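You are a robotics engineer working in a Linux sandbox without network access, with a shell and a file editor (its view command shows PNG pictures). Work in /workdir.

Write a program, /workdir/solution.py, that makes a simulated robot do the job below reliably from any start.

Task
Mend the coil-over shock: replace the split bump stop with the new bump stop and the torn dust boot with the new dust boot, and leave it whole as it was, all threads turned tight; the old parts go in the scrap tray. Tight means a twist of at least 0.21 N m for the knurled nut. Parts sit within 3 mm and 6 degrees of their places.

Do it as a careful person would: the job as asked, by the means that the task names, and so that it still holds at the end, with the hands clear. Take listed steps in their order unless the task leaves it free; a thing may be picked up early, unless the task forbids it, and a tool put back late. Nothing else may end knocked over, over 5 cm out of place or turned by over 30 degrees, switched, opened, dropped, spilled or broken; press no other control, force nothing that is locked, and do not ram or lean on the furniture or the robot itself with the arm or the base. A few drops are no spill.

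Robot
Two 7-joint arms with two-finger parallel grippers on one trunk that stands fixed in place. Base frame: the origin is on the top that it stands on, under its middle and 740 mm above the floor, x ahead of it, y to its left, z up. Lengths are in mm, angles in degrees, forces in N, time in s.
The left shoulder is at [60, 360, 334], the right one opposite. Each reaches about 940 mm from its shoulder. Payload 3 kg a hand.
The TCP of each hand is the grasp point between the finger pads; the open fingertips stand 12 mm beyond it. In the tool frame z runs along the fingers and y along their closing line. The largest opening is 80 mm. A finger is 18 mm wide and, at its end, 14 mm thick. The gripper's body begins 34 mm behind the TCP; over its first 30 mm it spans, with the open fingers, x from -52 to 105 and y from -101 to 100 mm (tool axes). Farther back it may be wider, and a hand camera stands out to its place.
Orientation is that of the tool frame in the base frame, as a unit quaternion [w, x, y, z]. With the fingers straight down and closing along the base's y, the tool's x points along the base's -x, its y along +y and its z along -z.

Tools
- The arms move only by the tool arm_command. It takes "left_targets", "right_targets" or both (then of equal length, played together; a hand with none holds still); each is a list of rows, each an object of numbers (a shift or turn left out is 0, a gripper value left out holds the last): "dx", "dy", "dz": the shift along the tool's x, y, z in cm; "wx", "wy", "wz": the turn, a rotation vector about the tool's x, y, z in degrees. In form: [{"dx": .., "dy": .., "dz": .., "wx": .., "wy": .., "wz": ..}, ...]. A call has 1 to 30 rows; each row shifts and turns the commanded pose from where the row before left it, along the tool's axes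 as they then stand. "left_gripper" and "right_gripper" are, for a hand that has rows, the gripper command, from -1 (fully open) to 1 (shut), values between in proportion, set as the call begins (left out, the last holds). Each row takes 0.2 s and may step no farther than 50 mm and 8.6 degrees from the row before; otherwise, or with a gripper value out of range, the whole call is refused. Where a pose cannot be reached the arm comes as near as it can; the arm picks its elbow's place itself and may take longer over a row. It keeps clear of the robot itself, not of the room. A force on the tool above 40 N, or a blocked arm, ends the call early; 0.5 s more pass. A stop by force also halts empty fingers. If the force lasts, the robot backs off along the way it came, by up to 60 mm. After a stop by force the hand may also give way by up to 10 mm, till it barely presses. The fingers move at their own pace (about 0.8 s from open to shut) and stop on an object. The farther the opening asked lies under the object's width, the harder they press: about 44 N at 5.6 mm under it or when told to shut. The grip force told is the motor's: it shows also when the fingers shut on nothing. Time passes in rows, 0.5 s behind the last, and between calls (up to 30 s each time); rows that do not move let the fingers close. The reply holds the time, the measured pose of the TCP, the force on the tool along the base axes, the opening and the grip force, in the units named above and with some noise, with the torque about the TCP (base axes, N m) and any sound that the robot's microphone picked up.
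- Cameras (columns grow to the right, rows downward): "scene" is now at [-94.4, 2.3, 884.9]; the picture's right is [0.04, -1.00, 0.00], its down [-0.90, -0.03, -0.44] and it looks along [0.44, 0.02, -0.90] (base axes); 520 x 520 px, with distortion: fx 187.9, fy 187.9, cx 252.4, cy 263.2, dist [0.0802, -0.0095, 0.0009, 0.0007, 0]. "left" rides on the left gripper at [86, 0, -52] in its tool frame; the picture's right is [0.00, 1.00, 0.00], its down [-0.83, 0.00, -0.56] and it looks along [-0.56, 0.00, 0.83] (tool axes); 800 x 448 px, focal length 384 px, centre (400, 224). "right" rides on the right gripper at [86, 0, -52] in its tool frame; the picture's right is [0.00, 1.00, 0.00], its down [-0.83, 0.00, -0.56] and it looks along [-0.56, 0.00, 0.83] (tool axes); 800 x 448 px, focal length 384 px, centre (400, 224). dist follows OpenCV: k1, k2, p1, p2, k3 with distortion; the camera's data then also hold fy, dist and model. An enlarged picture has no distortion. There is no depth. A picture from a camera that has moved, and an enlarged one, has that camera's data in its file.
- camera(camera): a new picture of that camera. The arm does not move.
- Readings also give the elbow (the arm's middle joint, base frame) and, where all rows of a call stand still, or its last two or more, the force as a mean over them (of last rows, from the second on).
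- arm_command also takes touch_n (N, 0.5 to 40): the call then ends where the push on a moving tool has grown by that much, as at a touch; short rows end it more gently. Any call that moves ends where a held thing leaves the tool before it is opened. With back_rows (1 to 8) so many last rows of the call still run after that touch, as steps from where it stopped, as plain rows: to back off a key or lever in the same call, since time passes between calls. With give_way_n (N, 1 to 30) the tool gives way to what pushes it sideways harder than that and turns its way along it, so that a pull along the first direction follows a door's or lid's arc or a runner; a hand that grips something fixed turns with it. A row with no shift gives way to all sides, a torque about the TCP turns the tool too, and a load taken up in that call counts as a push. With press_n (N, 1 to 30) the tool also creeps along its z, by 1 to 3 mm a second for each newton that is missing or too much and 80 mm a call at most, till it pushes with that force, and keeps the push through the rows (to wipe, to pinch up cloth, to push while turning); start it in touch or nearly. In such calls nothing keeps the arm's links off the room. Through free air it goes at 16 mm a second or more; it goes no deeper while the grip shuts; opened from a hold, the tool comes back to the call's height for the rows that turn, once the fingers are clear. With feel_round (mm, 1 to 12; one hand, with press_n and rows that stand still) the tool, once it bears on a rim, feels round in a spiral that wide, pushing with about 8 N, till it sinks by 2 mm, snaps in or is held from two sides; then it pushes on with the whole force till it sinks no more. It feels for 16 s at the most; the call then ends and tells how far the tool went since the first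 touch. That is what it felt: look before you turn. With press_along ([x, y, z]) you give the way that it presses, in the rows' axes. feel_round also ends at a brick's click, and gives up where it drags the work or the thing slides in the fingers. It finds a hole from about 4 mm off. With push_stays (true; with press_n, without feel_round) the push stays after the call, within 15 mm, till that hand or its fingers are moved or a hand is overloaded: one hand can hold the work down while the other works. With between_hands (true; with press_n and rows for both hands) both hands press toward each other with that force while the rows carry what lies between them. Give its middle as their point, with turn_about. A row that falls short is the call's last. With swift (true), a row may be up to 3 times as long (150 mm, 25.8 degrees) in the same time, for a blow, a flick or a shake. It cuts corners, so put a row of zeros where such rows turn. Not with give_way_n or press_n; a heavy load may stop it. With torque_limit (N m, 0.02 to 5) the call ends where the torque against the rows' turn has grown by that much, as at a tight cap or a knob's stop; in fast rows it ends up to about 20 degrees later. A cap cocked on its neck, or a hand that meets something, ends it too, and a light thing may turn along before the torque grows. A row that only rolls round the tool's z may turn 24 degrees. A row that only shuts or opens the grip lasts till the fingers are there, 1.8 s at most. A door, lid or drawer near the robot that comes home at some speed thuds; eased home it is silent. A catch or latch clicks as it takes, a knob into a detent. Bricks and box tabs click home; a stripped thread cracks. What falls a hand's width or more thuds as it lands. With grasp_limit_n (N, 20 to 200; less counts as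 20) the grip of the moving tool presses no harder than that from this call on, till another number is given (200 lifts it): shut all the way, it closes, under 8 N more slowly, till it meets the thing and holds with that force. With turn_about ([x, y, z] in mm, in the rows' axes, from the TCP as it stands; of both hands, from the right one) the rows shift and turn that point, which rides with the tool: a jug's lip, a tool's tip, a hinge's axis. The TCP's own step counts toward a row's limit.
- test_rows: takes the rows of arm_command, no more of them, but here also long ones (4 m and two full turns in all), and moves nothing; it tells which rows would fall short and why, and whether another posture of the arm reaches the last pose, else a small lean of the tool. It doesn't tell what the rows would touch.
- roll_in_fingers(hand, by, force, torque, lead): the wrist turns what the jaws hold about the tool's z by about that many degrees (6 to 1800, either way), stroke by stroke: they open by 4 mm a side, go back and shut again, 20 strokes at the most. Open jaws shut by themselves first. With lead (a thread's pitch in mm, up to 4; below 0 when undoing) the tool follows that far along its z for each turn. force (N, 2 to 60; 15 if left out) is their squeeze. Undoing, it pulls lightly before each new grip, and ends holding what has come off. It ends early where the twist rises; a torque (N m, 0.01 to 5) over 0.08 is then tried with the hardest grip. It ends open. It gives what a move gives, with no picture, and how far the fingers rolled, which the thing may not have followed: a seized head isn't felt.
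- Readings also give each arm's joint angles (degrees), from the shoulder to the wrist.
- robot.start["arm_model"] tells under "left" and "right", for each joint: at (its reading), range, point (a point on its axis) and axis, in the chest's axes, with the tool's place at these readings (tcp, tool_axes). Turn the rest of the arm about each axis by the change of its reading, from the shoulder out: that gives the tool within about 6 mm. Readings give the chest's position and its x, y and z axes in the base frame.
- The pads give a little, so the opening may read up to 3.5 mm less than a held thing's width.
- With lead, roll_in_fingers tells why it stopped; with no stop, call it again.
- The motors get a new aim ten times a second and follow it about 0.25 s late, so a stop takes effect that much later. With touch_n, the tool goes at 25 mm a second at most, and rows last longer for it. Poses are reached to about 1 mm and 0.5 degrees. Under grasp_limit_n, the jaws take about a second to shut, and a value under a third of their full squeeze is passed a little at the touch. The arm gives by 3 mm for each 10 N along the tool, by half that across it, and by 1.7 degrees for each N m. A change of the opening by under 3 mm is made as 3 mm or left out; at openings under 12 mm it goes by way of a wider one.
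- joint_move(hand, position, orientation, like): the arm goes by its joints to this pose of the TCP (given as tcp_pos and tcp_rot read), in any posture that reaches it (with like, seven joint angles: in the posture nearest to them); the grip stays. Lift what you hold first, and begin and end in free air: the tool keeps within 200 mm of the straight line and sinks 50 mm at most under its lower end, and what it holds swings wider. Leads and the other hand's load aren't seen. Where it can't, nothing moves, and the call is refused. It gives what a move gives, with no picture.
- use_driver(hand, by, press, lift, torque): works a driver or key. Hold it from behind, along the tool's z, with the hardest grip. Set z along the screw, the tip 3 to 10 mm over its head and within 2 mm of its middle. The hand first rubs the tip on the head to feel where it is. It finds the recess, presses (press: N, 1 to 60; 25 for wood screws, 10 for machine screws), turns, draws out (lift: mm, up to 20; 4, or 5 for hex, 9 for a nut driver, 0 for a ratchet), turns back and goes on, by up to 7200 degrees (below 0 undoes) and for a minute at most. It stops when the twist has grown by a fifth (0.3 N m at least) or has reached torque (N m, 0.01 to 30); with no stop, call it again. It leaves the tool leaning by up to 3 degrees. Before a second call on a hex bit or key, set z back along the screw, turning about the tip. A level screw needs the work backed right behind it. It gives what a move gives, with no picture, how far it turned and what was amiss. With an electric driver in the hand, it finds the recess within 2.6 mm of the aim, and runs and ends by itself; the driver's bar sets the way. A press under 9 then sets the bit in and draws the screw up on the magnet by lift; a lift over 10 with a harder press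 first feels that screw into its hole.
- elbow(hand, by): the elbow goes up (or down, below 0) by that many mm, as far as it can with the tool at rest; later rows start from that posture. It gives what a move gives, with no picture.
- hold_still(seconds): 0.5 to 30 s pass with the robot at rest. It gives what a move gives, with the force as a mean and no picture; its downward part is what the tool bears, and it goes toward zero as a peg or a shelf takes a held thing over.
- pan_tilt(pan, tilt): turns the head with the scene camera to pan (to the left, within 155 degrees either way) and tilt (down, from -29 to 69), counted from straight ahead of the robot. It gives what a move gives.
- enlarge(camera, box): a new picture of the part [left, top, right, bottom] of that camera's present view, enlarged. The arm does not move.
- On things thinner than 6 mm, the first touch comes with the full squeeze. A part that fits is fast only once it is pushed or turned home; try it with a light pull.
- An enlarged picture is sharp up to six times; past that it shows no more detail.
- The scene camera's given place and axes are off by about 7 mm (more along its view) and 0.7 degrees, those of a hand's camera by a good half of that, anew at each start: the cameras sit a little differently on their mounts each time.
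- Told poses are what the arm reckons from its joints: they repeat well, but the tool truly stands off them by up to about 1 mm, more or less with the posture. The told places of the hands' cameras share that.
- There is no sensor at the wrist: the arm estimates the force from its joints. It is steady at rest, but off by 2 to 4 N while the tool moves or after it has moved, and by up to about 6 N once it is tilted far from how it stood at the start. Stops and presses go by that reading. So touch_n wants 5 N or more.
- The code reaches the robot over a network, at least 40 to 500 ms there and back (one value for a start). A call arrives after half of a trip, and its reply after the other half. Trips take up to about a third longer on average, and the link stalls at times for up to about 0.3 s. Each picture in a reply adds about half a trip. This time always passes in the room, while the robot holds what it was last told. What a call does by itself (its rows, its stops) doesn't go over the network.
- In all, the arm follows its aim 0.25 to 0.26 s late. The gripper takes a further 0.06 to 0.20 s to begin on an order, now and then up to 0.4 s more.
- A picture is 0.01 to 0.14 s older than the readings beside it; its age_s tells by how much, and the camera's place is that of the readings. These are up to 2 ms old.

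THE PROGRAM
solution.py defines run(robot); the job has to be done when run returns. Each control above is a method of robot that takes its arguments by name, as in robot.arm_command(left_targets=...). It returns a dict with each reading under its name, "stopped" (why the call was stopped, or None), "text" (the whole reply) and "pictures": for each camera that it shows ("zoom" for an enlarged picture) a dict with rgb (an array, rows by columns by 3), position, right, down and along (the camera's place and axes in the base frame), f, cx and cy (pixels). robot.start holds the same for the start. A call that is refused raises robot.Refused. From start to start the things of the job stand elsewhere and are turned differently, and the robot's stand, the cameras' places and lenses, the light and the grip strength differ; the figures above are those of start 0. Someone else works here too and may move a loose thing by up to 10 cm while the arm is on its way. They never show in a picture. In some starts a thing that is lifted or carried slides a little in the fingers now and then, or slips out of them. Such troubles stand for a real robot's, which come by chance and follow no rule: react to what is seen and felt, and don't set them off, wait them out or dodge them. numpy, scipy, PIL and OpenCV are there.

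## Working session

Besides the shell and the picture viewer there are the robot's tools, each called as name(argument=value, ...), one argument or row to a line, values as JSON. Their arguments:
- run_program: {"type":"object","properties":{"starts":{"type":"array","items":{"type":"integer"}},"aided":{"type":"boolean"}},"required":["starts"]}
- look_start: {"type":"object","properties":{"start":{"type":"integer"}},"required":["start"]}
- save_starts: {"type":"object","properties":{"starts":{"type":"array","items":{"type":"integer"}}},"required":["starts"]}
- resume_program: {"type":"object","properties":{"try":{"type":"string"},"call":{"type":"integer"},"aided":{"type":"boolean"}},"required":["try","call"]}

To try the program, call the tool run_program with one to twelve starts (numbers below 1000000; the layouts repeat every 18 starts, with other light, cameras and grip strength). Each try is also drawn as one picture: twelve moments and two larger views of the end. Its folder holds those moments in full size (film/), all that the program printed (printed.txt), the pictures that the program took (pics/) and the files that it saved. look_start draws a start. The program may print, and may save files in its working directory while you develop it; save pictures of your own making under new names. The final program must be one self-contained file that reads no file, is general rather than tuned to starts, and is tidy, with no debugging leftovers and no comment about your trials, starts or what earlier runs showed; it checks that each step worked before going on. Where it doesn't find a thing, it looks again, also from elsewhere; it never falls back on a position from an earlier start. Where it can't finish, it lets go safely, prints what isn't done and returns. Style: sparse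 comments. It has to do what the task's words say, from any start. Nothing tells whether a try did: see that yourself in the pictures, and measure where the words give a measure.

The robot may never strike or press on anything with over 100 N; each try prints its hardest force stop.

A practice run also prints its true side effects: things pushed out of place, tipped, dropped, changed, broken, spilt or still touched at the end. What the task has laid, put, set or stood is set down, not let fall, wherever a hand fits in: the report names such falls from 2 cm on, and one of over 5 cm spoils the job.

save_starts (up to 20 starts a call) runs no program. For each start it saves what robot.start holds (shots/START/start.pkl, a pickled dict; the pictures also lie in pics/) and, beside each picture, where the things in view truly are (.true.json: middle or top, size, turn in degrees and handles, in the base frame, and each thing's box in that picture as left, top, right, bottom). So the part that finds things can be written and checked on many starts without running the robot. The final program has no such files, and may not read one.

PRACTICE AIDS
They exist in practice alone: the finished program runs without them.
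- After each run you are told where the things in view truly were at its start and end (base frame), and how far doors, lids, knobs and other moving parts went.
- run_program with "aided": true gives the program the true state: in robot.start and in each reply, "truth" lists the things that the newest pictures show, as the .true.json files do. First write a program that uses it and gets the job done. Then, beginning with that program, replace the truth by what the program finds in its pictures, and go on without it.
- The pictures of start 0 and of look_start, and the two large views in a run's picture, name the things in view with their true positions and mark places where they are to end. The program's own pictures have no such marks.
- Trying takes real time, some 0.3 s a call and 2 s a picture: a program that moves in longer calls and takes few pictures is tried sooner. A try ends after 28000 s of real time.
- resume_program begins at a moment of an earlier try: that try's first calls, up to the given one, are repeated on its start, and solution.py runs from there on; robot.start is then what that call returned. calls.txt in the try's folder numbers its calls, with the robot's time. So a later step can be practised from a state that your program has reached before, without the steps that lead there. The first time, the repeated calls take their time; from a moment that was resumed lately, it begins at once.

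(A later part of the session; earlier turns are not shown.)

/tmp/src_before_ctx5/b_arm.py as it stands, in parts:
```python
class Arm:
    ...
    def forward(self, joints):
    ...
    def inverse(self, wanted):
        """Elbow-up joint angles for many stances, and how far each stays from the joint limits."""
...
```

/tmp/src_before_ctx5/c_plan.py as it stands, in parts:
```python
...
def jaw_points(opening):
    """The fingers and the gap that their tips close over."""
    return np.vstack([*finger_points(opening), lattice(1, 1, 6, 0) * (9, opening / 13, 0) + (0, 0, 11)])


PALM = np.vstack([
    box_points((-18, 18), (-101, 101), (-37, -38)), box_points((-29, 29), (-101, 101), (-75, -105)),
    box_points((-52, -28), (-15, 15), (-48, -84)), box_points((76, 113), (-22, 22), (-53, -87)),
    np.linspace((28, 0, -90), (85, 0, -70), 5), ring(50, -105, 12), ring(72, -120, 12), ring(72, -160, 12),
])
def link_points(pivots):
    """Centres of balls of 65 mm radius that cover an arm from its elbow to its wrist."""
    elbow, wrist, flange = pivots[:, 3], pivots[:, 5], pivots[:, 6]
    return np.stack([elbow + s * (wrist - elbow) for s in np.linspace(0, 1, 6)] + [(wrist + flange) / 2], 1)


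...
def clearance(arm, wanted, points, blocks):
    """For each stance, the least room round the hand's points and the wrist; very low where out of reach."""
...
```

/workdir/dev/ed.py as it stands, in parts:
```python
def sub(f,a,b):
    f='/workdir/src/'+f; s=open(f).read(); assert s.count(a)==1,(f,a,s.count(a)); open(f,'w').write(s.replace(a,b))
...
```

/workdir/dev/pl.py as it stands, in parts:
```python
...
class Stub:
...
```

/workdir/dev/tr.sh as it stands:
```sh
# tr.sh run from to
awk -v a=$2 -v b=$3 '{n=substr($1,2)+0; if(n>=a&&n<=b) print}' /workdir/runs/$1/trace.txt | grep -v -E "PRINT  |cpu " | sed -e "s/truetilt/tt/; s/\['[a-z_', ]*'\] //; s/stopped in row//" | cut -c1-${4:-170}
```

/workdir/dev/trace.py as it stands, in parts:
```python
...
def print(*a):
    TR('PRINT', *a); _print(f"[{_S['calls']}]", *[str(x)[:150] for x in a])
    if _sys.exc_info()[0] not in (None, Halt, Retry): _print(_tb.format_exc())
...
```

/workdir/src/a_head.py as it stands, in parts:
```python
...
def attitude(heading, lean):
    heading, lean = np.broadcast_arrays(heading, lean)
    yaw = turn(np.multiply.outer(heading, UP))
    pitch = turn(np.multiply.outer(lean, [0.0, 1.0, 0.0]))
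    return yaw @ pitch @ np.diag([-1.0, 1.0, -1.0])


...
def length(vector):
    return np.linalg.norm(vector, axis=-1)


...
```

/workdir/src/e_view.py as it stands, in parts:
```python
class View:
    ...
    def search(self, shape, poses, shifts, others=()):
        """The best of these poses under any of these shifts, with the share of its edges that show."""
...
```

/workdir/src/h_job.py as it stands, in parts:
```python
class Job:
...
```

```bash
cd /workdir; cat dev/trace.py; head -c 2500 runs/036_start0/probe.jsonl; echo; tail -60 solution.py
```

```text
import json as _json, time as _time, sys as _sys, traceback as _tb
_S = dict(calls=0, t=0, T={}, fresh=set(), job=None, cpu=_time.process_time())
def LOG(d):
    d['call'] = _S['calls']
    open('log.jsonl', 'a').write(_json.dumps(d, default=lambda o: np.asarray(o).tolist()) + '\n')
def TR(*a):
    open('trace.txt', 'a').write(f"[{_S['calls']} {_S['t']:.0f}s] " + ' '.join(str(np.round(x, 2).tolist()) if isinstance(x, (np.ndarray, float, np.floating)) else str(x) for x in a) + '\n')
def _stack():
    f, names = _sys._getframe(2), []
    while f:
        if f.f_code.co_name not in ('g', 'wrapped', '<lambda>', '<listcomp>', '<genexpr>') and 'self' in f.f_locals: names.append(f.f_code.co_name)
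        f = f.f_back
    return '/'.join(n for n in names[::-1] if n not in ('carry_out', 'bring', 'look', 'hand_view', 'head_view', 'command'))
class Spy:
    def __init__(s, robot):
        s._r = robot; s.start = {k: v for k, v in robot.start.items() if k != 'truth'}; s.Refused = robot.Refused
        _S['T'].update({t['name']: t for t in robot.start.get('truth') or []})
    def __getattr__(s, name):
        f = getattr(s._r, name)
        def g(**k):
            cpu = _time.process_time() - _S['cpu']
            if cpu > 4: TR('cpu', round(cpu, 1), _stack())
            t0 = _time.time(); r = f(**k); _S['calls'] += 1; _S['t'] = r.get('t', _S['t']); _S['cpu'] = _time.process_time()
            d = dict(kind='call', name=name, t=r.get('t'), real=round(_time.time() - t0, 2), args={a: (b if 'targets' not in a else len(b)) for a, b in k.items()}, stopped=r.get('stopped'), truth=r.get('truth'), where=_stack())
            for h in ('left', 'right'):
                for key in ('_tcp_pos', '_tcp_rot', '_contact_force', '_moment', '_width', '_gripper_force', '_joint angles'): d[h + key] = r.get(h + key)
            extra = [l for l in r['text'].split('\n') if not l.startswith(('left', 'right', 'chest', 'head', 't:'))]
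            d['text'] = extra
            LOG(d)
            job = _S['job']
            if name in ('camera', 'enlarge'):
                _S['T'].update({t['name']: t for t in r.get('truth') or []}); _S['fresh'] = {t['name'] for t in r.get('truth') or []}
                a = job.hands.arm; h = job.hands
                LOG(dict(kind='pic', tag=_stack(), side=k['camera'], tcp=a.tcp, tool=a.tool, width=a.width, lens=a.lens, truth=r.get('truth'),
                         step=job.steps[0][0] if job.steps else '', shock=job.bench.shock and [job.bench.shock.foot, job.bench.shock.frame], head_shift=job.bench.head_shift,
                         tray=job.bench.tray and [job.bench.tray.foot, job.bench.tray.frame], leaflet=job.bench.leaflet and [job.bench.leaflet.foot, job.bench.leaflet.frame],
                         places={p.name: [q.foot, q.frame] for p, q in job.bench.places.items()}, turned={p.name: v for p, v in h.turned.items()}, laid=[p.name for p in job.laid], held=h.held and [h.held.name, h.hold.foot, h.hold.frame]))
            if r.get('stopped'): TR('stop:', r['stopped'][:70], '|', _stack())
            for l in extra:
                if 'sound' in l or 'heard' in l: TR(l[:200]); print(f"   [{_S['calls']}]", l[:120])
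            r.pop('truth', None)
            return r
        return g
def _err(part, pose):
    t = _S['T'].get(part.name)
    if pose is None: return 'none'
    out = f"at {np.round(part.middle(pose), 1).tolist()} tilt {pose.tilt:.0f}"
    if t: out += f" err {np.round(part.middle(pose) - t['centre'], 1).tolist()} truetilt {t.get('tilt')}" + ('' if part.name in _S['fresh'] else ' (stale)')
    return out
def _wrap(cls, name, before=None, after=None):
    f = getattr(cls, name)
    def wrapped(self, *a, **k):
        if before: before(self, *a, **k)
        r = f(self, *a, **k)
        if after: after(self, r, *a, **k)
        return r
    setattr(cls, name, wrapped)
_wrap(Bench, 'keep', after=lambda s, r, part, score, pose, least=0.4: TR('  see', _stack().split('/')[-3:-1], part.name, float(score), 'OK' if r else 'NO', _err(part, pose)))
_wrap(Bench, 'survey', after=lambda s, r: TR('survey', s.shock.foot, float(s.shock.yaw), s.tray.foot, float(s.tray.yaw), s.leaflet.foot, float(s.leaflet.yaw)))
_wrap(Bench, 'calibrate', after=lambda s, r, arm, v: TR('calibrated', arm.side, arm.lens, s.shock.foot, _S['T'].get('knurled nut', {}).get('centre')))
_wrap(Bench, 'see_tray', after=lambda s, r, v: TR('  tray', r, s.tray.foot, float(s.tray.yaw), _S['T'].get('w scrap', {}).get('top'), _S['T'].get('w scrap', {}).get('yaw')))
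_wrap(Hands, 'check_hold', after=lambda s, r, *a: TR('  hold', s.held.name, 'w', float(s.arm.width), s.held.middle(s.hold), 'lean', float(s.upright_lean()), _err(s.held, s.hold.moved(s.arm.tcp, s.arm.tool))))
_wrap(Hands, 'use', before=lambda s, arm: arm is s.arm or TR('use', arm.side))
_wrap(Job, 'bring', before=lambda s, *a: TR('=====', s.steps[0][0]))
for _n in 'choose_grip', 'choose_spot', 'choose_tray_spot':
    _wrap(Job, _n, after=lambda s, r, part, *a, _n=_n: TR('  ' + _n, part.name, r.arm.side, r.stance, 'room', float(r.room), 'open', r.opening))
for _n in 'take_off', 'pick_up', 'put_on', 'set_down', 'find', 'inspect', 'sweep', 'unscrew', 'screw_on', 'tighten', 'let_go':
    _wrap(Job, _n, before=lambda s, *a, _n=_n, **k: TR(_n, getattr(a[0], 'name', a) if a else ''))
_wrap(Job, '__init__', after=lambda s, r, robot: _S.update(job=s))
_run, _print = run, print
def print(*a):
    TR('PRINT', *a); _print(f"[{_S['calls']}]", *[str(x)[:150] for x in a])
    if _sys.exc_info()[0] not in (None, Halt, Retry): _print(_tb.format_exc())
def run(robot):
    try:
        _run(Spy(robot))
    except Exception:
        print(_tb.format_exc())
    print('calls', _S['calls'], 'robot s', _S['t'], 'cpu s', round(_time.process_time()))
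{"side": "left", "path": [[315.66750131267895, -7.012679877228481, 330.30625000000003, -104.5537889787829, 5.375], [301.6150026253579, -13.955359754456927, 330.26250000000005, -110.94690562924612, 10.75], [287.5625039380368, -20.89803963168537, 330.21875, -117.34002227970934, 16.125], [273.5100052507158, -27.840719508913814, 330.175, -123.73313893017256, 21.5], [259.45750656339476, -34.78339938614226, 330.13125, -130.12625558063579, 26.875], [245.40500787607368, -41.72607926337071, 330.0875, -136.519372231099, 32.25], [231.35250918875263, -48.66875914059915, 330.04375, -142.9124888815622, 37.625], [217.3000105014316, -55.61143901782759, 330.0, -149.30560553202542, 43.0], [217.3000105014316, -55.61143901782759, 317.5, -149.30560553202542, 43.0], [217.3000105014316, -55.61143901782759, 305.0, -149.30560553202542, 43.0], [217.3000105014316, -55.61143901782759, 292.5, -149.30560553202542, 43.0], [217.3000105014316, -55.61143901782759, 280.0, -149.30560553202542, 43.0], [217.3000105014316, -55.61143901782759, 267.5, -149.30560553202542, 43.0], [217.3000105014316, -55.61143901782759, 255.0, -149.30560553202542, 43.0], [217.3000105014316, -55.61143901782759, 242.5, -149.30560553202542, 43.0], [217.3000105014316, -55.61143901782759, 230.0, -149.30560553202542, 43.0]], "text": "every row is in reach", "other": [-4.5, -7.9, -13.6, 105.6, -1.8, 82.4, -43.4]}
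{"side": "left", "path": [[313.69766231643337, -41.03987013502497, 330.30625000000003, -109.44008582711562, 0.0], [297.6753246328668, -82.0097402700499, 330.26250000000005, -120.71949932591156, 0.0], [281.6529869493002, -122.97961040507484, 330.21875, -131.99891282470747, 0.0], [265.6306492657336, -163.94948054009978, 330.175, -143.2783263235034, 0.0], [249.608311582167, -204.91935067512472, 330.13125, -154.55773982229934, 0.0], [233.58597389860043, -245.88922081014965, 330.0875, -165.83715332109526, 0.0], [217.56363621503385, -286.85909094517456, 330.04375, -177.1165668198912, 0.0], [201.54129853146725, -327.8289610801995, 330.0, -188.39598031868712, 0.0], [201.54129853146725, -327.8289610801995, 291.25, -188.39598031868712, 0.0], [201.54129853146725, -327.8289610801995, 252.5, -188.39598031868712, 0.0], [201.54129853146725, -327.8289610801995, 213.75, -188.39598031868712, 0.0], [201.54129853146725, -327.8289610801995, 175.0, -188.39598031868712, 0.0], [201.54129853146725, -327.8289610801995, 136.25, -188.39598031868712, 0.0], [201.54129853146725, -327.8289610801995, 97.5, -188.39598031868712, 0.0], [201.5412985
    def tighten(self, low, high):
        """Runs the nut down till it sinks no more, then turns on with the hardest grip till the fingers slip."""
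        arm, height = self.arm, np.inf
        for _ in range(20):
            before, height = height, self.round_nut(high)
            if height > NUT.seat + 1.5 or height < before - 0.5:
                arm.grip(0, grasp_limit_n=20)
                arm.roll(low - high, PITCH, pace=20, torque_limit=0.3)
                continue
            arm.grip(0, grasp_limit_n=200)
            twists = []
            for _ in range(24):
                arm.roll(-3)
                twists.append(arm.twist)
            if np.ptp(twists[:16]) > 0.35 or np.mean(twists[:16]) > 0.3:
                arm.grip(NUT.opening)
                self.hands.lift(ROD_TIP + 40)
                self.tight = self.inspect(NUT) and self.bench.seated(NUT)
                return
        raise Halt("the nut does not come tight")


def run(robot):
    job = Job(robot)
    try:
        job.carry_out()
        print("Done: the shock has its new bump stop and dust boot, and the old ones are in the scrap tray.")
    except Exception as trouble:
        print(f"Stopped: {trouble}. Not done:", "; ".join(step[0] for step in job.steps))
        job.let_go()


def run(robot):
    import json
    job = Job(robot); hands = job.hands
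    rng = np.random.default_rng(int(robot.start['pictures']['scene']['rgb'].sum()))
    for arm in hands.arms: hands.use(arm)
    hands.park()
    out = open('probe.jsonl', 'w')
    for arm in hands.arms:
        hands.use(arm)
        home = np.r_[330, 0, 330, arm.headings(np.array([330, 0])).mean(), 0]
        hands.travel(home)
        other = hands.arms[arm is hands.arms[0]]
        for i in range(700):
            tcp = np.array([rng.uniform(110, 300), -arm.sign * rng.uniform(-200, 420), rng.choice([20, 80, 150, 230, 320])])
            goal = np.r_[tcp, rng.choice(arm.headings(tcp)), rng.choice([-30, 0, 0, 0, 20, 43, 43, 55])]
            room = clearance(arm, goal[None], jaw_points(60), [])[0]
            if not -25 < room < 70: continue
            top = np.r_[goal[:2], 330, goal[3:]]
            path = np.vstack([np.linspace(arm.stance, top, 9)[1:], np.linspace(top, goal, 9)[1:]])
            rows, p, R = [], arm.aim, arm.aim_tool
            for s in path:
                T = attitude(s[3], s[4]); spin = Rotation.from_matrix(R.T @ T).as_rotvec(degrees=True)
                rows.append({k: float(v) for k, v in zip(("dx", "dy", "dz", "wx", "wy", "wz"), np.r_[R.T @ (s[:3] - p) / 10, spin])}); p, R = s[:3], T
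            r = robot.test_rows(**{arm.side + '_targets': rows})
            out.write(json.dumps(dict(side=arm.side, path=path.tolist(), text=r['text'], other=other.joints.tolist())) + '\n')
        print(arm.side, other.joints)
    hands.park()
    robot.camera(camera='scene')
```

View /workdir/start0/pics/000_scene.png

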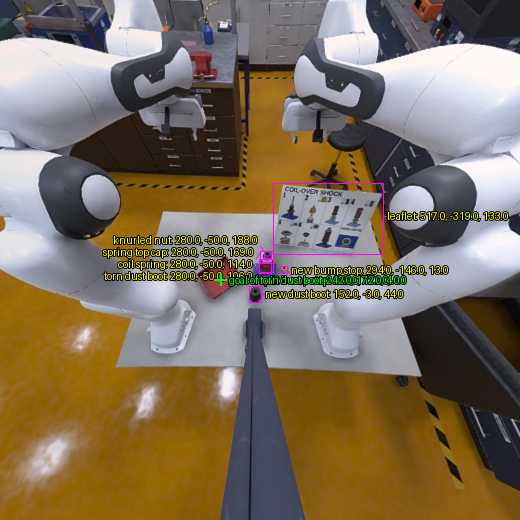

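```bash
cd /workdir; sh dev/mk.sh final; cat dev/pl.py dev/dry.py dev/ed.py; python3 - <<'P'
import json,re,collections
for r in ('036_start0','036_start2'):
    L=[json.loads(l) for l in open(f'runs/{r}/probe.jsonl')]
    c=collections.Counter(re.sub(r'[-\d.]+','#',d['text'])[:260] for d in L)
    print(r,len(L))
    for k,v in c.most_common(14): print(v,k)
P
```

```text
1589 solution.py
from vl import *
for _f in sorted(_g.glob('/workdir/src/[g-z]*.py')) if False else sorted(__import__('glob').glob('/workdir/src/[g-z]*.py')): exec(compile(open(_f).read(),_f,'exec'))
class Stub:
    def __init__(s,n): s.start=pickle.load(open(f'/workdir/shots/{n%18}/start.pkl','rb'))
def job_at(run,call):
    E=entries(run); e=[x for x in E if x['call']==call][0]; n=int(run.split('start')[1])
    job=Job(Stub(n)); b=bench_at(e); b.overview=view_at(E[0]|{'head_shift':e['head_shift']}); job.bench=job.hands.bench=b
    h=job.hands; side=e['side'] if e['side']!='scene' else 'left'; h.arm=h.arms[side=='right']
    if e['held']: h.held=PARTS[e['held'][0]]; h.hold=Pose(np.array(e['held'][1]),np.array(e['held'][2]))
    return job,e
from pl import *
import json,glob
def layout(n):
    T={}
    for f in glob.glob(f'/workdir/shots/{n}/**/*.true.json',recursive=True):
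        d=json.load(open(f)); d=d if isinstance(d,list) else d.get('things',d)
        T.update({t['name']:t for t in d})
    for r in sorted(glob.glob(f'/workdir/runs/0*_start{n}/log.jsonl')):
        for l in open(r):
            for t in json.loads(l).get('truth') or []: T.setdefault(t['name'],t)
    return T
def fresh(n):
    T=layout(n); job=Job(Stub(n)); base=at(T['knurled nut']['centre'],0); b=true_bench(T,base)
    b.places.update({p:Pose.upright(b.rod(p.seat)) for p in (OLD_STOP,OLD_BOOT,SPRING,CAP,NUT)})
    b.bare=lambda s:(np.abs(s[:,1]-base[1])<560)&(s[:,0]<base[0]+330); job.bench=job.hands.bench=b
    for a in job.hands.arms:
        spot=a.shoulder+(290,a.sign*170); j,_=a.inverse(np.r_[spot,440,bearing(spot-a.shoulder)-a.sign*45,0][None]); tcp,_,piv,_=a.forward(j)
        job.hands.arms[a.side=='left'].in_the_way=np.vstack([link_points(piv)[0],(tcp+piv[:,6])/2,(piv[:,0]+piv[:,3])/2])
    return job
def hold(job,part):
    h=job.hands; tool=attitude(0,part.lean); h.held=part; h.hold=Pose.upright(-UP*part.grip).moved(0,tool.T); job.bench.places.pop(part)
def put(job,o):
    h=job.hands; job.bench.places[h.held]=h.hold.moved(o.stance[:3],attitude(*o.stance[3:])); h.held=None; h.arm.heading=o.stance[3]
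if __name__=='__main__':
  for n in map(int,sys.argv[1:]):
    job=fresh(n); out=[]
    for p in NUT,CAP,SPRING: hold(job,p); o=job.choose_spot(p); put(job,o); out.append(round(o.room))
    keep=dict(job.bench.places)
    for arm in job.hands.arms:
        job.bench.places=dict(keep); job.hands.arm=arm; out.append(arm.side)
        for p in OLD_BOOT,OLD_STOP:
            foot=job.bench.rod(p.seat); r=job.hands.best(arm,stances(foot+UP*p.grip,arm.headings(foot,5),p.lean),p.opening,job.bench.blocks(shock=False)).room
            hold(job,p); o=job.choose_tray_spot(p); put(job,o); out.append((round(r),round(o.room),round(o.stance[4])))
    print(n,round(length(job.bench.tray.foot[:2]-(60,360))),out,flush=True)
def sub(f,a,b):
    f='/workdir/src/'+f; s=open(f).read(); assert s.count(a)==1,(f,a,s.count(a)); open(f,'w').write(s.replace(a,b))
def between(f,a,b,new):
    f='/workdir/src/'+f; s=open(f).read(); i=s.index(a); j=s.index(b,i+1) if b else len(s); open(f,'w').write(s[:i]+new+s[j:])
036_start0 758
590 every row is in reach
20 right hand would fall short: row #, #, #, #, #, #, #, #, # (row #: the arm would meet the other arm; short by # mm and # degrees; no clear posture reaches the last pose from here; it does with the tool turned by [#, #, #] degrees about the base axes)
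12 left hand would fall short: row #, #, #, #, #, #, #, #, # (row #: the arm would meet the other arm; short by # mm and # degrees; another posture of the arm reaches the last pose)
12 right hand would fall short: row #, #, #, #, #, #, #, #, #, # (row #: the arm would meet the other arm; short by # mm and # degrees; no clear posture reaches the last pose from here; it does with the tool turned by [#, #, #] degrees about the base axes)
11 right hand would fall short: row #, #, #, #, #, #, #, #, # (row #: the arm would meet the other arm; short by # mm and # degrees; another posture of the arm reaches the last pose)
9 left hand would fall short: row #, #, #, #, #, #, #, # (row #: the arm would meet the other arm; short by # mm and # degrees; another posture of the arm reaches the last pose)
8 left hand would fall short: row #, #, #, #, #, #, #, #, # (row #: the arm would meet the other arm; short by # mm and # degrees; no clear posture reaches the last pose from here; it does with the tool turned by [#, #, #] degrees about the base axes)
6 right hand would fall short: row #, #, #, #, #, #, #, # (row #: the arm would meet the other arm; short by # mm and # degrees; no clear posture reaches the last pose from here; it does with the tool turned by [#, #, #] degrees about the base axes)
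5 left hand would fall short: row # (row #: the arm would meet the other arm; short by # mm and # degrees; no clear posture reaches the last pose from here; it does with the tool turned by [#, #, #] degrees about the base axes)
5 right hand would fall short: row # (row #: the arm would meet the other arm; short by # mm and # degrees; no clear posture reaches the last pose from here; it does with the tool turned by [#, #, #] degrees about the base axes)
4 left hand would fall short: row #, #, #, #, # (row #: the arm would meet the other arm; short by # mm and # degrees; another posture of the arm reaches the last pose)
4 right hand would fall short: row #, #, #, # (row #: the arm would meet the other arm; short by # mm and # degrees; no clear posture reaches the last pose from here; it does with the tool turned by [#, #, #] degrees about the base axes)
4 right hand would fall short: row #, #, #, #, #, #, #, #, #, # (row #: the arm would meet the other arm; short by # mm and # degrees; another posture of the arm reaches the last pose)
4 right hand would fall short: row #, #, #, #, #, #, #, # (row #: the arm would meet the other arm; short by # mm and # degrees; another posture of the arm reaches the last pose)
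036_start2 727
569 every row is in reach
16 right hand would fall short: row #, #, #, #, #, #, #, #, # (row #: the arm would meet the other arm; short by # mm and # degrees; no clear posture reaches the last pose from here; it does with the tool turned by [#, #, #] degrees about the base axes)
14 right hand would fall short: row #, #, #, #, #, #, #, #, # (row #: the arm would meet the other arm; short by # mm and # degrees; another posture of the arm reaches the last pose)
13 left hand would fall short: row #, #, #, #, #, #, #, #, # (row #: the arm would meet the other arm; short by # mm and # degrees; no clear posture reaches the last pose from here; it does with the tool turned by [#, #, #] degrees about the base axes)
12 left hand would fall short: row #, #, #, #, #, #, #, #, # (row #: the arm would meet the other arm; short by # mm and # degrees; another posture of the arm reaches the last pose)
8 right hand would fall short: row #, #, #, #, #, #, #, #, #, # (row #: the arm would meet the other arm; short by # mm and # degrees; no clear posture reaches the last pose from here; it does with the tool turned by [#, #, #] degrees about the base axes)
7 left hand would fall short: row #, #, #, #, #, #, #, #, #, # (row #: the arm would meet the other arm; short by # mm and # degrees; no clear posture reaches the last pose from here; it does with the tool turned by [#, #, #] degrees about the base axes)
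7 left hand would fall short: row #, #, #, #, #, #, #, # (row #: the arm would meet the other arm; short by # mm and # degrees; another posture of the arm reaches the last pose)
5 left hand would fall short: row #, #, #, #, #, # (row #: the arm would meet the other arm; short by # mm and # degrees; no clear posture reaches the last pose from here; it does with the tool turned by [#, #, #] degrees about the base axes)
5 right hand would fall short: row #, #, #, #, #, #, #, # (row #: the arm would meet the other arm; short by # mm and # degrees; another posture of the arm reaches the last pose)
4 left hand would fall short: row #, #, #, #, #, #, #, # (row #: the arm would meet the other arm; short by # mm and # degrees; no clear posture reaches the last pose from here; it does with the tool turned by [#, #, #] degrees about the base axes)
4 right hand would fall short: row # (row #: the arm would meet the other arm; short by # mm and # degrees; no clear posture reaches the last pose from here; it does with the tool turned by [#, #, #] degrees about the base axes)
3 left hand would fall short: row # (row #: the arm is stretched; short by # mm and # degrees; another posture of the arm reaches the last pose)
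3 left hand would fall short: row #, #, #, #, #, # (row #: the arm would meet the other arm; short by # mm and # degrees; another posture of the arm reaches the last pose)
```

```bash
cd /workdir/dev; cat > probe.py <<'P'
from pl import *
import json,re,collections
def load():
    out=[]
    for r,n in (('036_start0',0),('036_start2',2)):
        job=Job(Stub(n))
        L=[json.loads(l) for l in open(f'/workdir/runs/{r}/probe.jsonl')]
        for arm in job.hands.arms:
            other=job.hands.arms[arm.side=='left']
            D=[d for d in L if d['side']==arm.side]
            S,B,W,I=[],[],[],[]
            for i,d in enumerate(D):
                m=re.search(r"\(row (\d+): ([^;]*);",d['text'])
                first_=re.search(r"short: row (\d+)",d['text'])
                k=int(first_[1]) if first_ else 99
                for j,s in enumerate(d['path']):
                    if j+1<=k: S.append(s); B.append(j+1==k); W.append(m[2] if j+1==k else ''); I.append(i)
            out.append((n,arm,other,np.array(D[0]['other']),np.array(S),np.array(B),np.array(W),np.array(I)))
    return out
if __name__=='__main__':
    data=load()
    for n,arm,other,oj,S,B,W,I in data:
        print(n,arm.side,oj,len(S),B.sum(),collections.Counter(W[B]))
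        tcp,_,piv,ax=other.forward(oj[None]); print(np.round(piv[0]).tolist(), np.round(ax[0][1],2))
        arm.in_the_way=np.vstack([link_points(piv)[0],(tcp+piv[:,6])/2,(piv[:,0]+piv[:,3])/2])
        room=clearance(arm,S,jaw_points(80),[])
        print(' bad rooms',np.sort(np.round(room[B]))[::-1][:40])
P
python3 probe.py; grep -m3 "meet the other" ../runs/036_start0/probe.jsonl | python3 -c "
import sys,json
for l in sys.stdin: print(json.loads(l)['text'])"
```

```text
0 left [ -4.5  -7.9 -13.6 105.6  -1.8  82.4 -43.4] 5628 73 Counter({np.str_('the arm would meet the other arm'): 62, np.str_('the arm is stretched'): 7, np.str_("the arm would meet the robot's body"): 3, np.str_('joint 4 at its end (1 is at the shoulder)'): 1})
[[60.0, -360.0, 334.0], [60.0, -360.0, 334.0], [17.0, -357.0, 647.0], [95.0, -382.0, 658.0], [467.0, -504.0, 687.0], [467.0, -504.0, 687.0], [550.0, -530.0, 580.0]] [0.08 1.   0.  ]
 bad rooms [43. 33. 31. 31. 30. 29. 29. 29. 28. 27. 27. 22. 21. 19. 19. 18. 18. 18. 17. 15. 15. 15. 14. 13. 12. 11. 10. 10.  8.  8.  7.  7.  7.  6.  5.  5.  4.  4.  2.  2.]
0 right [ -7.5  -7.7 -10.8 105.4  -1.5  82.2 -43.8] 5335 95 Counter({np.str_('the arm would meet the other arm'): 85, np.str_('the arm is stretched'): 6, np.str_("the arm would meet the robot's body"): 4})
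[[60.0, 360.0, 334.0], [60.0, 360.0, 334.0], [18.0, 355.0, 647.0], [96.0, 380.0, 658.0], [468.0, 503.0, 688.0], [468.0, 503.0, 688.0], [551.0, 531.0, 581.0]] [-0.13  0.99  0.  ]
 bad rooms [42. 41. 39. 33. 29. 27. 27. 24. 23. 22. 20. 19. 19. 19. 18. 18. 17. 15. 15. 14. 14. 13. 13. 13. 11. 11. 10. 10. 10.  9.  9.  9.  8.  7.  7.  7.  7.  7.  7.  6.]
2 left [ -5.4  -7.9 -12.7 105.6  -1.8  82.3 -43.7] 5369 86 Counter({np.str_('the arm would meet the other arm'): 74, np.str_('the arm is stretched'): 6, np.str_("the arm would meet the robot's body"): 5, np.str_('joint 4 at its end (1 is at the shoulder)'): 1})
[[60.0, -360.0, 334.0], [60.0, -360.0, 334.0], [17.0, -356.0, 647.0], [94.0, -381.0, 658.0], [467.0, -503.0, 687.0], [467.0, -503.0, 687.0], [550.0, -530.0, 580.0]] [0.09 1.   0.  ]
 bad rooms [37. 36. 35. 34. 34. 33. 30. 29. 27. 26. 26. 25. 25. 23. 22. 21. 21. 20. 17. 15. 15. 14. 14. 14. 13. 13. 10.  9.  7.  7.  6.  6.  5.  5.  4.  4.  2.  2. -1. -1.]
2 right [ -4.2  -8.1 -13.9 105.8  -1.8  82.  -43.7] 5149 72 Counter({np.str_('the arm would meet the other arm'): 64, np.str_("the arm would meet the robot's body"): 5, np.str_('the arm is stretched'): 2, np.str_('joint 2, 4 at its end (1 is at the shoulder)'): 1})
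[[60.0, 360.0, 334.0], [60.0, 360.0, 334.0], [15.0, 357.0, 647.0], [93.0, 382.0, 658.0], [465.0, 504.0, 687.0], [465.0, 504.0, 687.0], [549.0, 531.0, 580.0]] [-0.07  1.    0.  ]
 bad rooms [48. 36. 36. 35. 30. 29. 29. 28. 25. 24. 23. 22. 20. 19. 18. 16. 16. 16. 16. 15. 14. 14. 13. 13. 13. 12. 11. 11. 11.  6.  6.  5.  4.  4.  4.  2.  2.  1. -0. -2.]
left hand would fall short: row 11, 12, 13, 14, 15, 16 (row 11: the arm would meet the other arm; short by 18.0 mm and 0.0 degrees; no clear posture reaches the last pose from here; it does with the tool turned by [-18.0, 24.0, 0.0] degrees about the base axes)
left hand would fall short: row 8, 9, 10, 11, 12, 13, 14, 15, 16 (row 8: the arm would meet the other arm; short by 31.0 mm and 3.0 degrees; another posture of the arm reaches the last pose)
left hand would fall short: row 10, 11, 12, 13, 14, 15, 16 (row 10: the arm would meet the other arm; short by 30.0 mm and 0.0 degrees; no clear posture reaches the last pose from here; it does with the tool turned by [7.0, 8.0, 10.0] degrees about the base axes)
```

```bash
cd /workdir/dev; cat > probe2.py <<'P'
from probe import *
data=load()
rows=[]
for n,arm,other,oj,S,B,W,I in data:
    tcp,_,piv,ax=other.forward(oj[None]); piv=piv[0]
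    arm.in_the_way=np.vstack([link_points(piv[None])[0],(tcp+piv[6])/2,(piv[0]+piv[3])/2])
    room=clearance(arm,S,jaw_points(80),[])
    joints,spare=arm.inverse(S); _,_,P,_=arm.forward(joints); links=link_points(P)
    pts=S[:,None,:3]+np.vstack([jaw_points(80),PALM])@attitude(S[:,3],S[:,4]).transpose(0,2,1)
    loc=np.vstack([jaw_points(80),PALM])
    for i in np.where(B&(room>8))[0]:
        c=np.array([60,other.shoulder[1],0.]); rel=pts[i]-c; d=length(rel[:,:2]); ok=rel[:,2]<460
        k=np.argmin(np.where(ok,d,999)); 
        rl=links[i]-c; dl=length(rl[:,:2]); kl=np.argmin(dl)
        s=other.sign
        rows.append((room[i],f"{n} {arm.side:5s} {W[i][14:30]:16s} room {room[i]:.0f} st {np.round(S[i]).astype(int).tolist()} | pt {np.round(loc[k]).astype(int).tolist()} rel {np.round(rel[k]*(1,-s,1)).astype(int).tolist()} d {d[k]:.0f} | link {kl} {np.round(rl[kl]*(1,-s,1)).astype(int).tolist()} {dl[kl]:.0f}"))
for r in sorted(rows,reverse=True)[:75]: print(r[1])
P
python3 probe2.py
```

```text
2 right meet the other a room 48 st [259, 155, 142, 99, 43] | pt [-36, 62, -160] rel [116, 81, 235] d 141 | link 5 [159, 130, 351] 205
0 left  meet the other a room 43 st [218, -94, 195, -91, 55] | pt [-36, -62, -160] rel [93, 116, 257] d 148 | link 5 [138, 147, 384] 202
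0 right meet the other a room 42 st [168, 144, 330, 35, 0] | pt [-29, 101, -75] rel [74, 117, 405] d 138 | link 6 [99, 259, 483] 277
0 right meet the other a room 41 st [146, 134, 330, 210, -30] | pt [-14, -101, -105] rel [70, 118, 428] d 137 | link 6 [140, 225, 480] 265
0 right meet the other a room 39 st [231, 195, 330, 218, 38] | pt [14, -101, -75] rel [82, 107, 398] d 134 | link 6 [116, 262, 445] 286
2 left  meet the other a room 37 st [202, -183, 322, -255, 0] | pt [29, 101, -75] rel [51, 124, 398] d 134 | link 6 [130, 220, 476] 256
2 right meet the other a room 36 st [266, 121, 230, 147, 43] | pt [-62, -36, -160] rel [96, 124, 304] d 157 | link 6 [120, 220, 363] 251
2 left  meet the other a room 36 st [210, -58, 214, -110, 43] | pt [-72, 0, -160] rel [94, 150, 282] d 177 | link 5 [91, 237, 421] 254
2 right meet the other a room 36 st [172, 154, 330, 38, 0] | pt [-29, 101, -75] rel [73, 109, 405] d 131 | link 6 [102, 249, 484] 270
2 left  meet the other a room 35 st [270, -117, 240, -106, 55] | pt [-36, -62, -160] rel [108, 114, 302] d 157 | link 5 [139, 134, 424] 193
2 right meet the other a room 35 st [183, 180, 308, 77, 0] | pt [-29, 101, -75] rel [31, 129, 382] d 133 | link 6 [113, 223, 461] 250
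2 left  meet the other a room 34 st [163, -178, 330, -233, 48] | pt [18, 101, -37] rel [13, 133, 368] d 134 | link 6 [70, 298, 435] 306
2 left  meet the other a room 34 st [298, -157, 305, -145, 55] | pt [-72, 0, -160] rel [97, 105, 338] d 142 | link 5 [88, 180, 471] 200
2 left  meet the other a room 33 st [263, -121, 214, -157, 43] | pt [-62, 36, -160] rel [75, 145, 288] d 164 | link 6 [114, 237, 346] 263
0 left  meet the other a room 33 st [178, -160, 330, -57, 0] | pt [-29, -101, -75] rel [48, 121, 405] d 130 | link 6 [108, 243, 483] 266
0 right meet the other a room 33 st [171, 158, 330, 208, 0] | pt [-6, -101, -37] rel [59, 115, 367] d 129 | link 6 [102, 244, 483] 265
0 left  meet the other a room 31 st [299, -247, 240, -199, 55] | pt [-29, 101, -105] rel [110, 49, 276] d 120 | link 6 [144, 184, 347] 234
0 left  meet the other a room 31 st [289, -117, 218, -164, 55] | pt [-36, 62, -160] rel [100, 142, 280] d 173 | link 6 [117, 243, 331] 270
2 right meet the other a room 30 st [181, 168, 330, 222, 32] | pt [18, -101, -37] rel [50, 120, 371] d 130 | link 6 [76, 287, 451] 297
0 left  meet the other a room 30 st [189, -169, 330, -46, 0] | pt [-29, -101, -75] rel [76, 101, 405] d 126 | link 6 [118, 234, 484] 262
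2 left  meet the other a room 30 st [192, -188, 330, -56, -30] | pt [-18, -101, -37] rel [46, 118, 371] d 127 | link 6 [97, 276, 446] 292
2 left  meet the other a room 29 st [167, -160, 330, -58, 0] | pt [-29, -101, -75] rel [36, 122, 405] d 127 | link 6 [98, 243, 484] 262
0 right meet the other a room 29 st [223, 203, 330, 219, 38] | pt [-6, -101, -38] rel [78, 96, 356] d 124 | link 6 [110, 254, 445] 277
0 left  meet the other a room 29 st [147, -134, 330, -216, 0] | pt [29, 101, -75] rel [51, 127, 405] d 137 | link 6 [80, 269, 484] 281
0 left  meet the other a room 29 st [297, -326, 236, -161, 20] | pt [-72, 0, -160] rel [121, -6, 362] d 121 | link 5 [160, 98, 438] 188
2 right meet the other a room 29 st [147, 141, 330, 20, 0] | pt [6, 101, -37] rel [46, 126, 367] d 135 | link 6 [79, 262, 484] 274
0 left  meet the other a room 29 st [255, -128, 205, -158, 43] | pt [-36, 62, -160] rel [93, 124, 297] d 155 | link 6 [106, 232, 338] 255
2 right meet the other a room 29 st [194, 158, 175, 145, 20] | pt [-62, -36, -160] rel [61, 108, 304] d 124 | link 6 [94, 215, 329] 235
0 left  meet the other a room 28 st [273, -210, 214, -100, 43] | pt [-29, -101, -105] rel [98, 75, 271] d 124 | link 5 [166, 75, 421] 182
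2 right meet the other a room 28 st [205, 240, 330, 86, -30] | pt [-18, 101, -37] rel [44, 117, 371] d 125 | link 6 [122, 232, 442] 262
0 left  meet the other a room 27 st [182, -148, 308, -207, 20] | pt [14, 101, -75] rel [66, 127, 383] d 143 | link 6 [80, 279, 446] 290
2 left  meet the other a room 27 st [248, -111, 255, -138, 43] | pt [-62, 36, -160] rel [96, 119, 329] d 153 | link 6 [108, 217, 390] 243
0 right meet the other a room 27 st [175, 166, 330, 215, 0] | pt [18, -101, -37] rel [72, 101, 367] d 124 | link 6 [105, 237, 483] 260
0 left  meet the other a room 27 st [183, -132, 291, -76, 43] | pt [-29, -101, -105] rel [48, 114, 348] d 124 | link 5 [142, 154, 503] 210
0 right meet the other a room 27 st [143, 146, 330, 231, 0] | pt [29, -101, -75] rel [23, 128, 405] d 130 | link 6 [76, 258, 483] 269
2 left  meet the other a room 26 st [196, -149, 291, -65, 43] | pt [-29, -101, -105] rel [84, 84, 348] d 119 | link 6 [172, 148, 433] 227
2 left  meet the other a room 26 st [180, -179, 330, -47, -30] | pt [-18, -101, -37] rel [43, 115, 371] d 123 | link 6 [81, 278, 451] 289
2 left  meet the other a room 25 st [166, -165, 330, -206, -26] | pt [-18, 101, -37] rel [62, 104, 371] d 121 | link 6 [153, 204, 482] 255
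2 right meet the other a room 25 st [160, 124, 318, 58, 43] | pt [-29, 101, -105] rel [63, 104, 375] d 121 | link 6 [148, 179, 459] 232
2 left  meet the other a room 25 st [153, -187, 268, -110, 0] | pt [-72, 0, -120] rel [68, 105, 388] d 126 | link 6 [86, 216, 421] 233
0 right meet the other a room 24 st [140, 143, 330, 51, 0] | pt [-29, 101, -75] rel [20, 131, 405] d 132 | link 6 [73, 261, 483] 271
2 right meet the other a room 24 st [169, 167, 330, 206, 0] | pt [-14, -101, -75] rel [52, 108, 405] d 120 | link 6 [100, 236, 483] 257
2 left  meet the other a room 23 st [185, -175, 299, -197, 0] | pt [-29, 101, -75] rel [68, 96, 374] d 118 | link 6 [115, 227, 452] 255
2 right meet the other a room 23 st [189, 194, 330, -13, 0] | pt [113, 22, -53] rel [24, 119, 383] d 122 | link 6 [119, 209, 484] 240
0 right meet the other a room 23 st [153, 159, 330, 32, 38] | pt [-6, 101, -38] rel [63, 100, 356] d 118 | link 6 [162, 187, 474] 247
2 left  meet the other a room 22 st [137, -157, 308, 9, 0] | pt [29, -101, -75] rel [64, 99, 382] d 117 | link 6 [71, 246, 461] 256
2 right meet the other a room 22 st [258, 211, 299, 201, 43] | pt [-29, -101, -105] rel [75, 88, 356] d 116 | link 6 [121, 225, 416] 256
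0 left  meet the other a room 22 st [196, -145, 291, -75, 43] | pt [-29, -101, -105] rel [62, 99, 348] d 117 | link 5 [156, 141, 503] 210
0 right meet the other a room 22 st [252, 162, 291, 140, 43] | pt [-72, 0, -160] rel [68, 94, 359] d 116 | link 5 [77, 185, 484] 200
2 left  meet the other a room 21 st [255, -165, 214, -120, 43] | pt [-62, -36, -160] rel [87, 78, 288] d 117 | link 5 [112, 142, 416] 181
0 left  meet the other a room 21 st [149, -187, 299, -111, 0] | pt [-72, 0, -120] rel [64, 106, 419] d 123 | link 6 [82, 217, 452] 232
2 left  meet the other a room 21 st [190, -186, 330, -67, 0] | pt [-29, -101, -75] rel [48, 107, 405] d 118 | link 6 [119, 217, 484] 247
0 right meet the other a room 20 st [172, 173, 330, 28, 0] | pt [14, 101, -75] rel [52, 105, 405] d 117 | link 6 [103, 230, 483] 252
2 right meet the other a room 20 st [119, 66, 236, 82, 43] | pt [-62, 36, -160] rel [44, 135, 311] d 142 | link 5 [69, 218, 448] 228
2 left  meet the other a room 20 st [198, -295, 330, -117, -26] | pt [-9, -54, 11] rel [85, 79, 324] d 115 | link 6 [146, 161, 458] 217
0 right meet the other a room 19 st [234, 220, 330, 218, 32] | pt [-14, -101, -75] rel [71, 93, 386] d 117 | link 6 [122, 232, 450] 262
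2 right meet the other a room 19 st [250, 199, 308, 191, 43] | pt [-29, -101, -105] rel [79, 80, 365] d 113 | link 6 [104, 222, 428] 245
0 right meet the other a room 19 st [179, 175, 330, 231, 0] | pt [29, -101, -75] rel [58, 99, 405] d 115 | link 6 [109, 228, 483] 253
0 right meet the other a room 19 st [217, 213, 330, 255, 0] | pt [29, -101, -75] rel [67, 93, 405] d 114 | link 6 [145, 190, 483] 239
0 left  meet the other a room 19 st [235, -232, 330, -224, 55] | pt [-18, 101, -37] rel [76, 83, 336] d 113 | link 6 [119, 240, 429] 267
0 left  meet the other a room 19 st [235, -333, 174, -176, 0] | pt [-72, 0, -120] rel [103, 22, 294] d 105 | link 6 [164, 70, 327] 178
2 right meet the other a room 18 st [214, 235, 330, 245, 55] | pt [18, -101, -37] rel [54, 101, 366] d 115 | link 6 [143, 245, 435] 283
0 left  meet the other a room 18 st [295, -327, 150, -21, -30] | pt [62, -36, -160] rel [97, 48, 257] d 108 | link 6 [175, 103, 281] 203
0 right meet the other a room 18 st [177, 184, 330, 205, -26] | pt [-18, -101, -37] rel [74, 85, 371] d 113 | link 6 [164, 186, 482] 248
0 left  meet the other a room 18 st [182, -180, 330, -57, 0] | pt [-29, -101, -75] rel [53, 101, 405] d 114 | link 6 [113, 223, 483] 250
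0 right meet the other a room 18 st [284, 245, 268, 190, 43] | pt [-36, -62, -160] rel [80, 76, 360] d 111 | link 6 [137, 173, 388] 221
0 left  meet the other a room 18 st [157, -164, 330, -49, 0] | pt [-29, -101, -75] rel [40, 108, 405] d 115 | link 6 [89, 239, 483] 256
2 left  meet the other a room 17 st [219, -207, 330, -53, 0] | pt [-29, -101, -75] rel [96, 69, 405] d 118 | link 6 [147, 195, 484] 244
0 left  meet the other a room 17 st [172, -176, 330, -58, 0] | pt [-29, -101, -75] rel [41, 107, 405] d 114 | link 6 [103, 228, 483] 250
0 right meet the other a room 17 st [198, 178, 330, 72, 18] | pt [-29, 101, -105] rel [60, 94, 421] d 112 | link 6 [141, 179, 490] 228
2 right meet the other a room 16 st [197, 193, 330, 46, 0] | pt [-29, 101, -75] rel [84, 76, 405] d 114 | link 6 [126, 210, 484] 245
2 right meet the other a room 16 st [213, 190, 330, 202, 48] | pt [0, -101, -105] rel [43, 105, 400] d 114 | link 6 [70, 249, 441] 259
2 right meet the other a room 16 st [171, 177, 330, 39, 0] | pt [-29, 101, -75] rel [69, 87, 405] d 111 | link 6 [102, 226, 483] 248
2 right meet the other a room 16 st [143, 162, 330, 208, 0] | pt [18, -101, -37] rel [51, 101, 367] d 113 | link 6 [76, 242, 483] 253
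0 left  meet the other a room 15 st [173, -261, 330, -100, -30] | pt [-9, -54, 11] rel [58, 95, 325] d 111 | link 6 [104, 208, 446] 233
```

```bash
cd /workdir/dev; cat > probe3.py <<'P'
from probe import *
import itertools
data=load()
loc=np.vstack([jaw_points(80),PALM])
F=[]
for n,arm,other,oj,S,B,W,I in data:
    tcp,_,piv,ax=other.forward(oj[None]); piv=piv[0]
    arm.in_the_way=np.vstack([link_points(piv[None])[0],(tcp+piv[6])/2,(piv[0]+piv[3])/2])
    room=clearance(arm,S,jaw_points(80),[])
    joints,spare=arm.inverse(S); _,_,P,_=arm.forward(joints); links=link_points(P)
    pts=S[:,None,:3]+loc@attitude(S[:,3],S[:,4]).transpose(0,2,1)
    c=np.array([60,other.shoulder[1],0.]); m=np.array([1,-other.sign,1])
    keep=(room>-10)&((length(pts[...,:2]-c[:2]).min(1)<260)|B)
    F.append((((pts-c)*m)[keep],((links-c)*m)[keep],((P-c)*m)[keep],room[keep],B[keep],W[keep],S[keep]))
pts,links,P,room,B,W,S=[np.concatenate(x) for x in zip(*F)]
o=np.array(['other' in w for w in W])
print(len(room),B.sum(),o.sum())
res=[]
for off,z,r,rl in itertools.product((30,40,50,60,70),(320,334,350),(90,100,110,120),(50,65,80,95)):
    b=np.array([0,off,z]); x=np.minimum(room,np.minimum(length(pts-b).min(1),length(links-b).min(1)-rl)-r)
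    t=np.sort(x[o])[-4]
    res.append(((x[~B]>t).mean(),t,x[o].max(),off,z,r,rl))
for r in sorted(res,reverse=True)[:15]: print(np.round(r,2))
print('now',(room[~B]>np.sort(room[o])[-4]).mean())
for i in np.where(B&~o)[0]: print(W[i],round(room[i]),np.round(S[i]))
P
python3 probe3.py; sh tr.sh 034_start25 380 460 200 | tail -60
```

```text
8448 220 210
[  0.87 -11.23   4.93  70.   350.   110.    95.  ]
[  0.87 -21.23  -5.07  70.   350.   120.    95.  ]
[  0.85 -12.55   2.47  60.   334.   120.    95.  ]
[  0.85  -0.09  14.11  70.   334.   100.    95.  ]
[  0.85  -1.23  14.93  70.   350.   100.    95.  ]
[  0.84  -9.59   2.74  60.   320.   120.    95.  ]
[  0.84 -15.7   -5.89  70.   334.   120.    95.  ]
[  0.84 -12.82   3.27  60.   350.   120.    95.  ]
[  0.83  -5.7    4.11  70.   334.   110.    95.  ]
[  0.83  -2.55  12.47  60.   334.   110.    95.  ]
[  0.83 -11.74  -5.61  70.   320.   120.    95.  ]
[  0.82  -0.05  12.74  60.   320.   110.    95.  ]
[  0.82  -2.82  13.27  60.   350.   110.    95.  ]
[  0.81  -4.54  10.97  50.   334.   120.    95.  ]
[  0.81  -2.73   4.39  70.   320.   110.    95.  ]
now 0.5650218765192028
the arm would meet the robot's body 2 [ 255. -296.   59.   27.    0.]
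the arm would meet the robot's body 0 [ 242. -316.  111. -265.   20.]
the arm would meet the robot's body 5 [168. 303. 142.   1.  55.]
the arm would meet the robot's body 6 [192. 301. 136.  19.  43.]
the arm would meet the robot's body 14 [ 246. -273.   98. -254.    0.]
the arm would meet the robot's body -10 [ 118. -160.  330.  -44.  -30.]
the arm would meet the robot's body -1 [ 183.  -11.   80. -192.   43.]
the arm would meet the robot's body 4 [263. 345.  59.  -6.   0.]
the arm would meet the robot's body -6 [144. 156. 330.  31. -30.]
the arm would meet the robot's body 2 [ 159. -164.  142.  133.   55.]
[381 586s]   see knurled nut 0.6 OK at [193.8, -12.5, 14.5] tilt 89 err [-0.2, 0.5, -0.5] tt 90
[381 586s]   choose_grip knurled nut left [195.24, -14.49, 14.49, -230.57, 2.0] room 20.7 open 52
[383 590s]   see knurled nut 0.62 OK at [193.9, -11.8, 13.6] tilt 89 err [-0.1, 1.2, -1.4] tt 90
[383 590s]   choose_grip knurled nut left [195.33, -13.81, 13.62, -230.52, 2.0] room 21.11 open 52
[385 592s]   see knurled nut 0.55 OK at [193.7, -11.8, 14.4] tilt 89 err [-0.3, 1.2, -0.6] tt 90
[385 592s]   choose_grip knurled nut left [195.16, -13.9, 14.42, -230.54, 2.0] room 21.17 open 52
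[389 599s]   hold knurled nut w 29.0 [0.52, -0.69, -1.42] lean 91.37 at [195.7, -14.2, 16.0] tilt 89 err [1.7, -1.2, 1.0] tt 90
[391 601s]   hold knurled nut w 29.0 [-1.29, -0.69, -0.13] lean 91.35 at [194.2, -12.3, 39.0] tilt 89 err [0.2, -0.3, -0.0] tt 90
[391 601s] screw_on knurled nut
[391 601s] set_down knurled nut
[391 601s]   choose_spot knurled nut left [181.22, -58.75, 15.97, -93.99, 50.0] room 27.94 open 41
[400 614s] PRINT Trying again to screw the knurled nut tight: the hand fell short
[402 616s] ===== screw the knurled nut tight
[402 616s] screw_on knurled nut
[402 616s] set_down knurled nut
[402 616s]   choose_spot knurled nut left [181.22, -58.75, 15.97, -93.99, 50.0] room 27.94 open 41
[410 624s] PRINT Trying again to screw the knurled nut tight: the hand fell short
[412 626s] ===== screw the knurled nut tight
[412 626s] screw_on knurled nut
[412 626s] set_down knurled nut
[412 626s]   choose_spot knurled nut left [181.22, -58.75, 15.97, -93.99, 50.0] room 27.94 open 41
[420 634s] PRINT Trying again to screw the knurled nut tight: the hand fell short
[422 636s] ===== screw the knurled nut tight
[422 636s] screw_on knurled nut
[422 636s] set_down knurled nut
[422 636s]   choose_spot knurled nut left [181.22, -58.75, 15.97, -93.99, 50.0] room 27.94 open 41
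[430 644s] PRINT Trying again to screw the knurled nut tight: the hand fell short
[432 646s] ===== screw the knurled nut tight
[432 646s] screw_on knurled nut
[432 646s] set_down knurled nut
[432 646s]   choose_spot knurled nut left [181.22, -58.75, 15.97, -93.99, 50.0] room 27.94 open 41
[440 654s] PRINT Trying again to screw the knurled nut tight: the hand fell short
[442 656s] ===== screw the knurled nut tight
[442 656s] screw_on knurled nut
[442 656s] set_down knurled nut
[442 656s]   choose_spot knurled nut left [181.22, -58.75, 15.97, -93.99, 50.0] room 27.94 open 41
[450 664s] PRINT Trying again to screw the knurled nut tight: the hand fell short
[452 666s] ===== screw the knurled nut tight
[452 666s] screw_on knurled nut
[452 666s] set_down knurled nut
[452 666s]   choose_spot knurled nut left [181.22, -58.75, 15.97, -93.99, 50.0] room 27.94 open 41
[460 674s] PRINT Trying again to screw the knurled nut tight: the hand fell short
```

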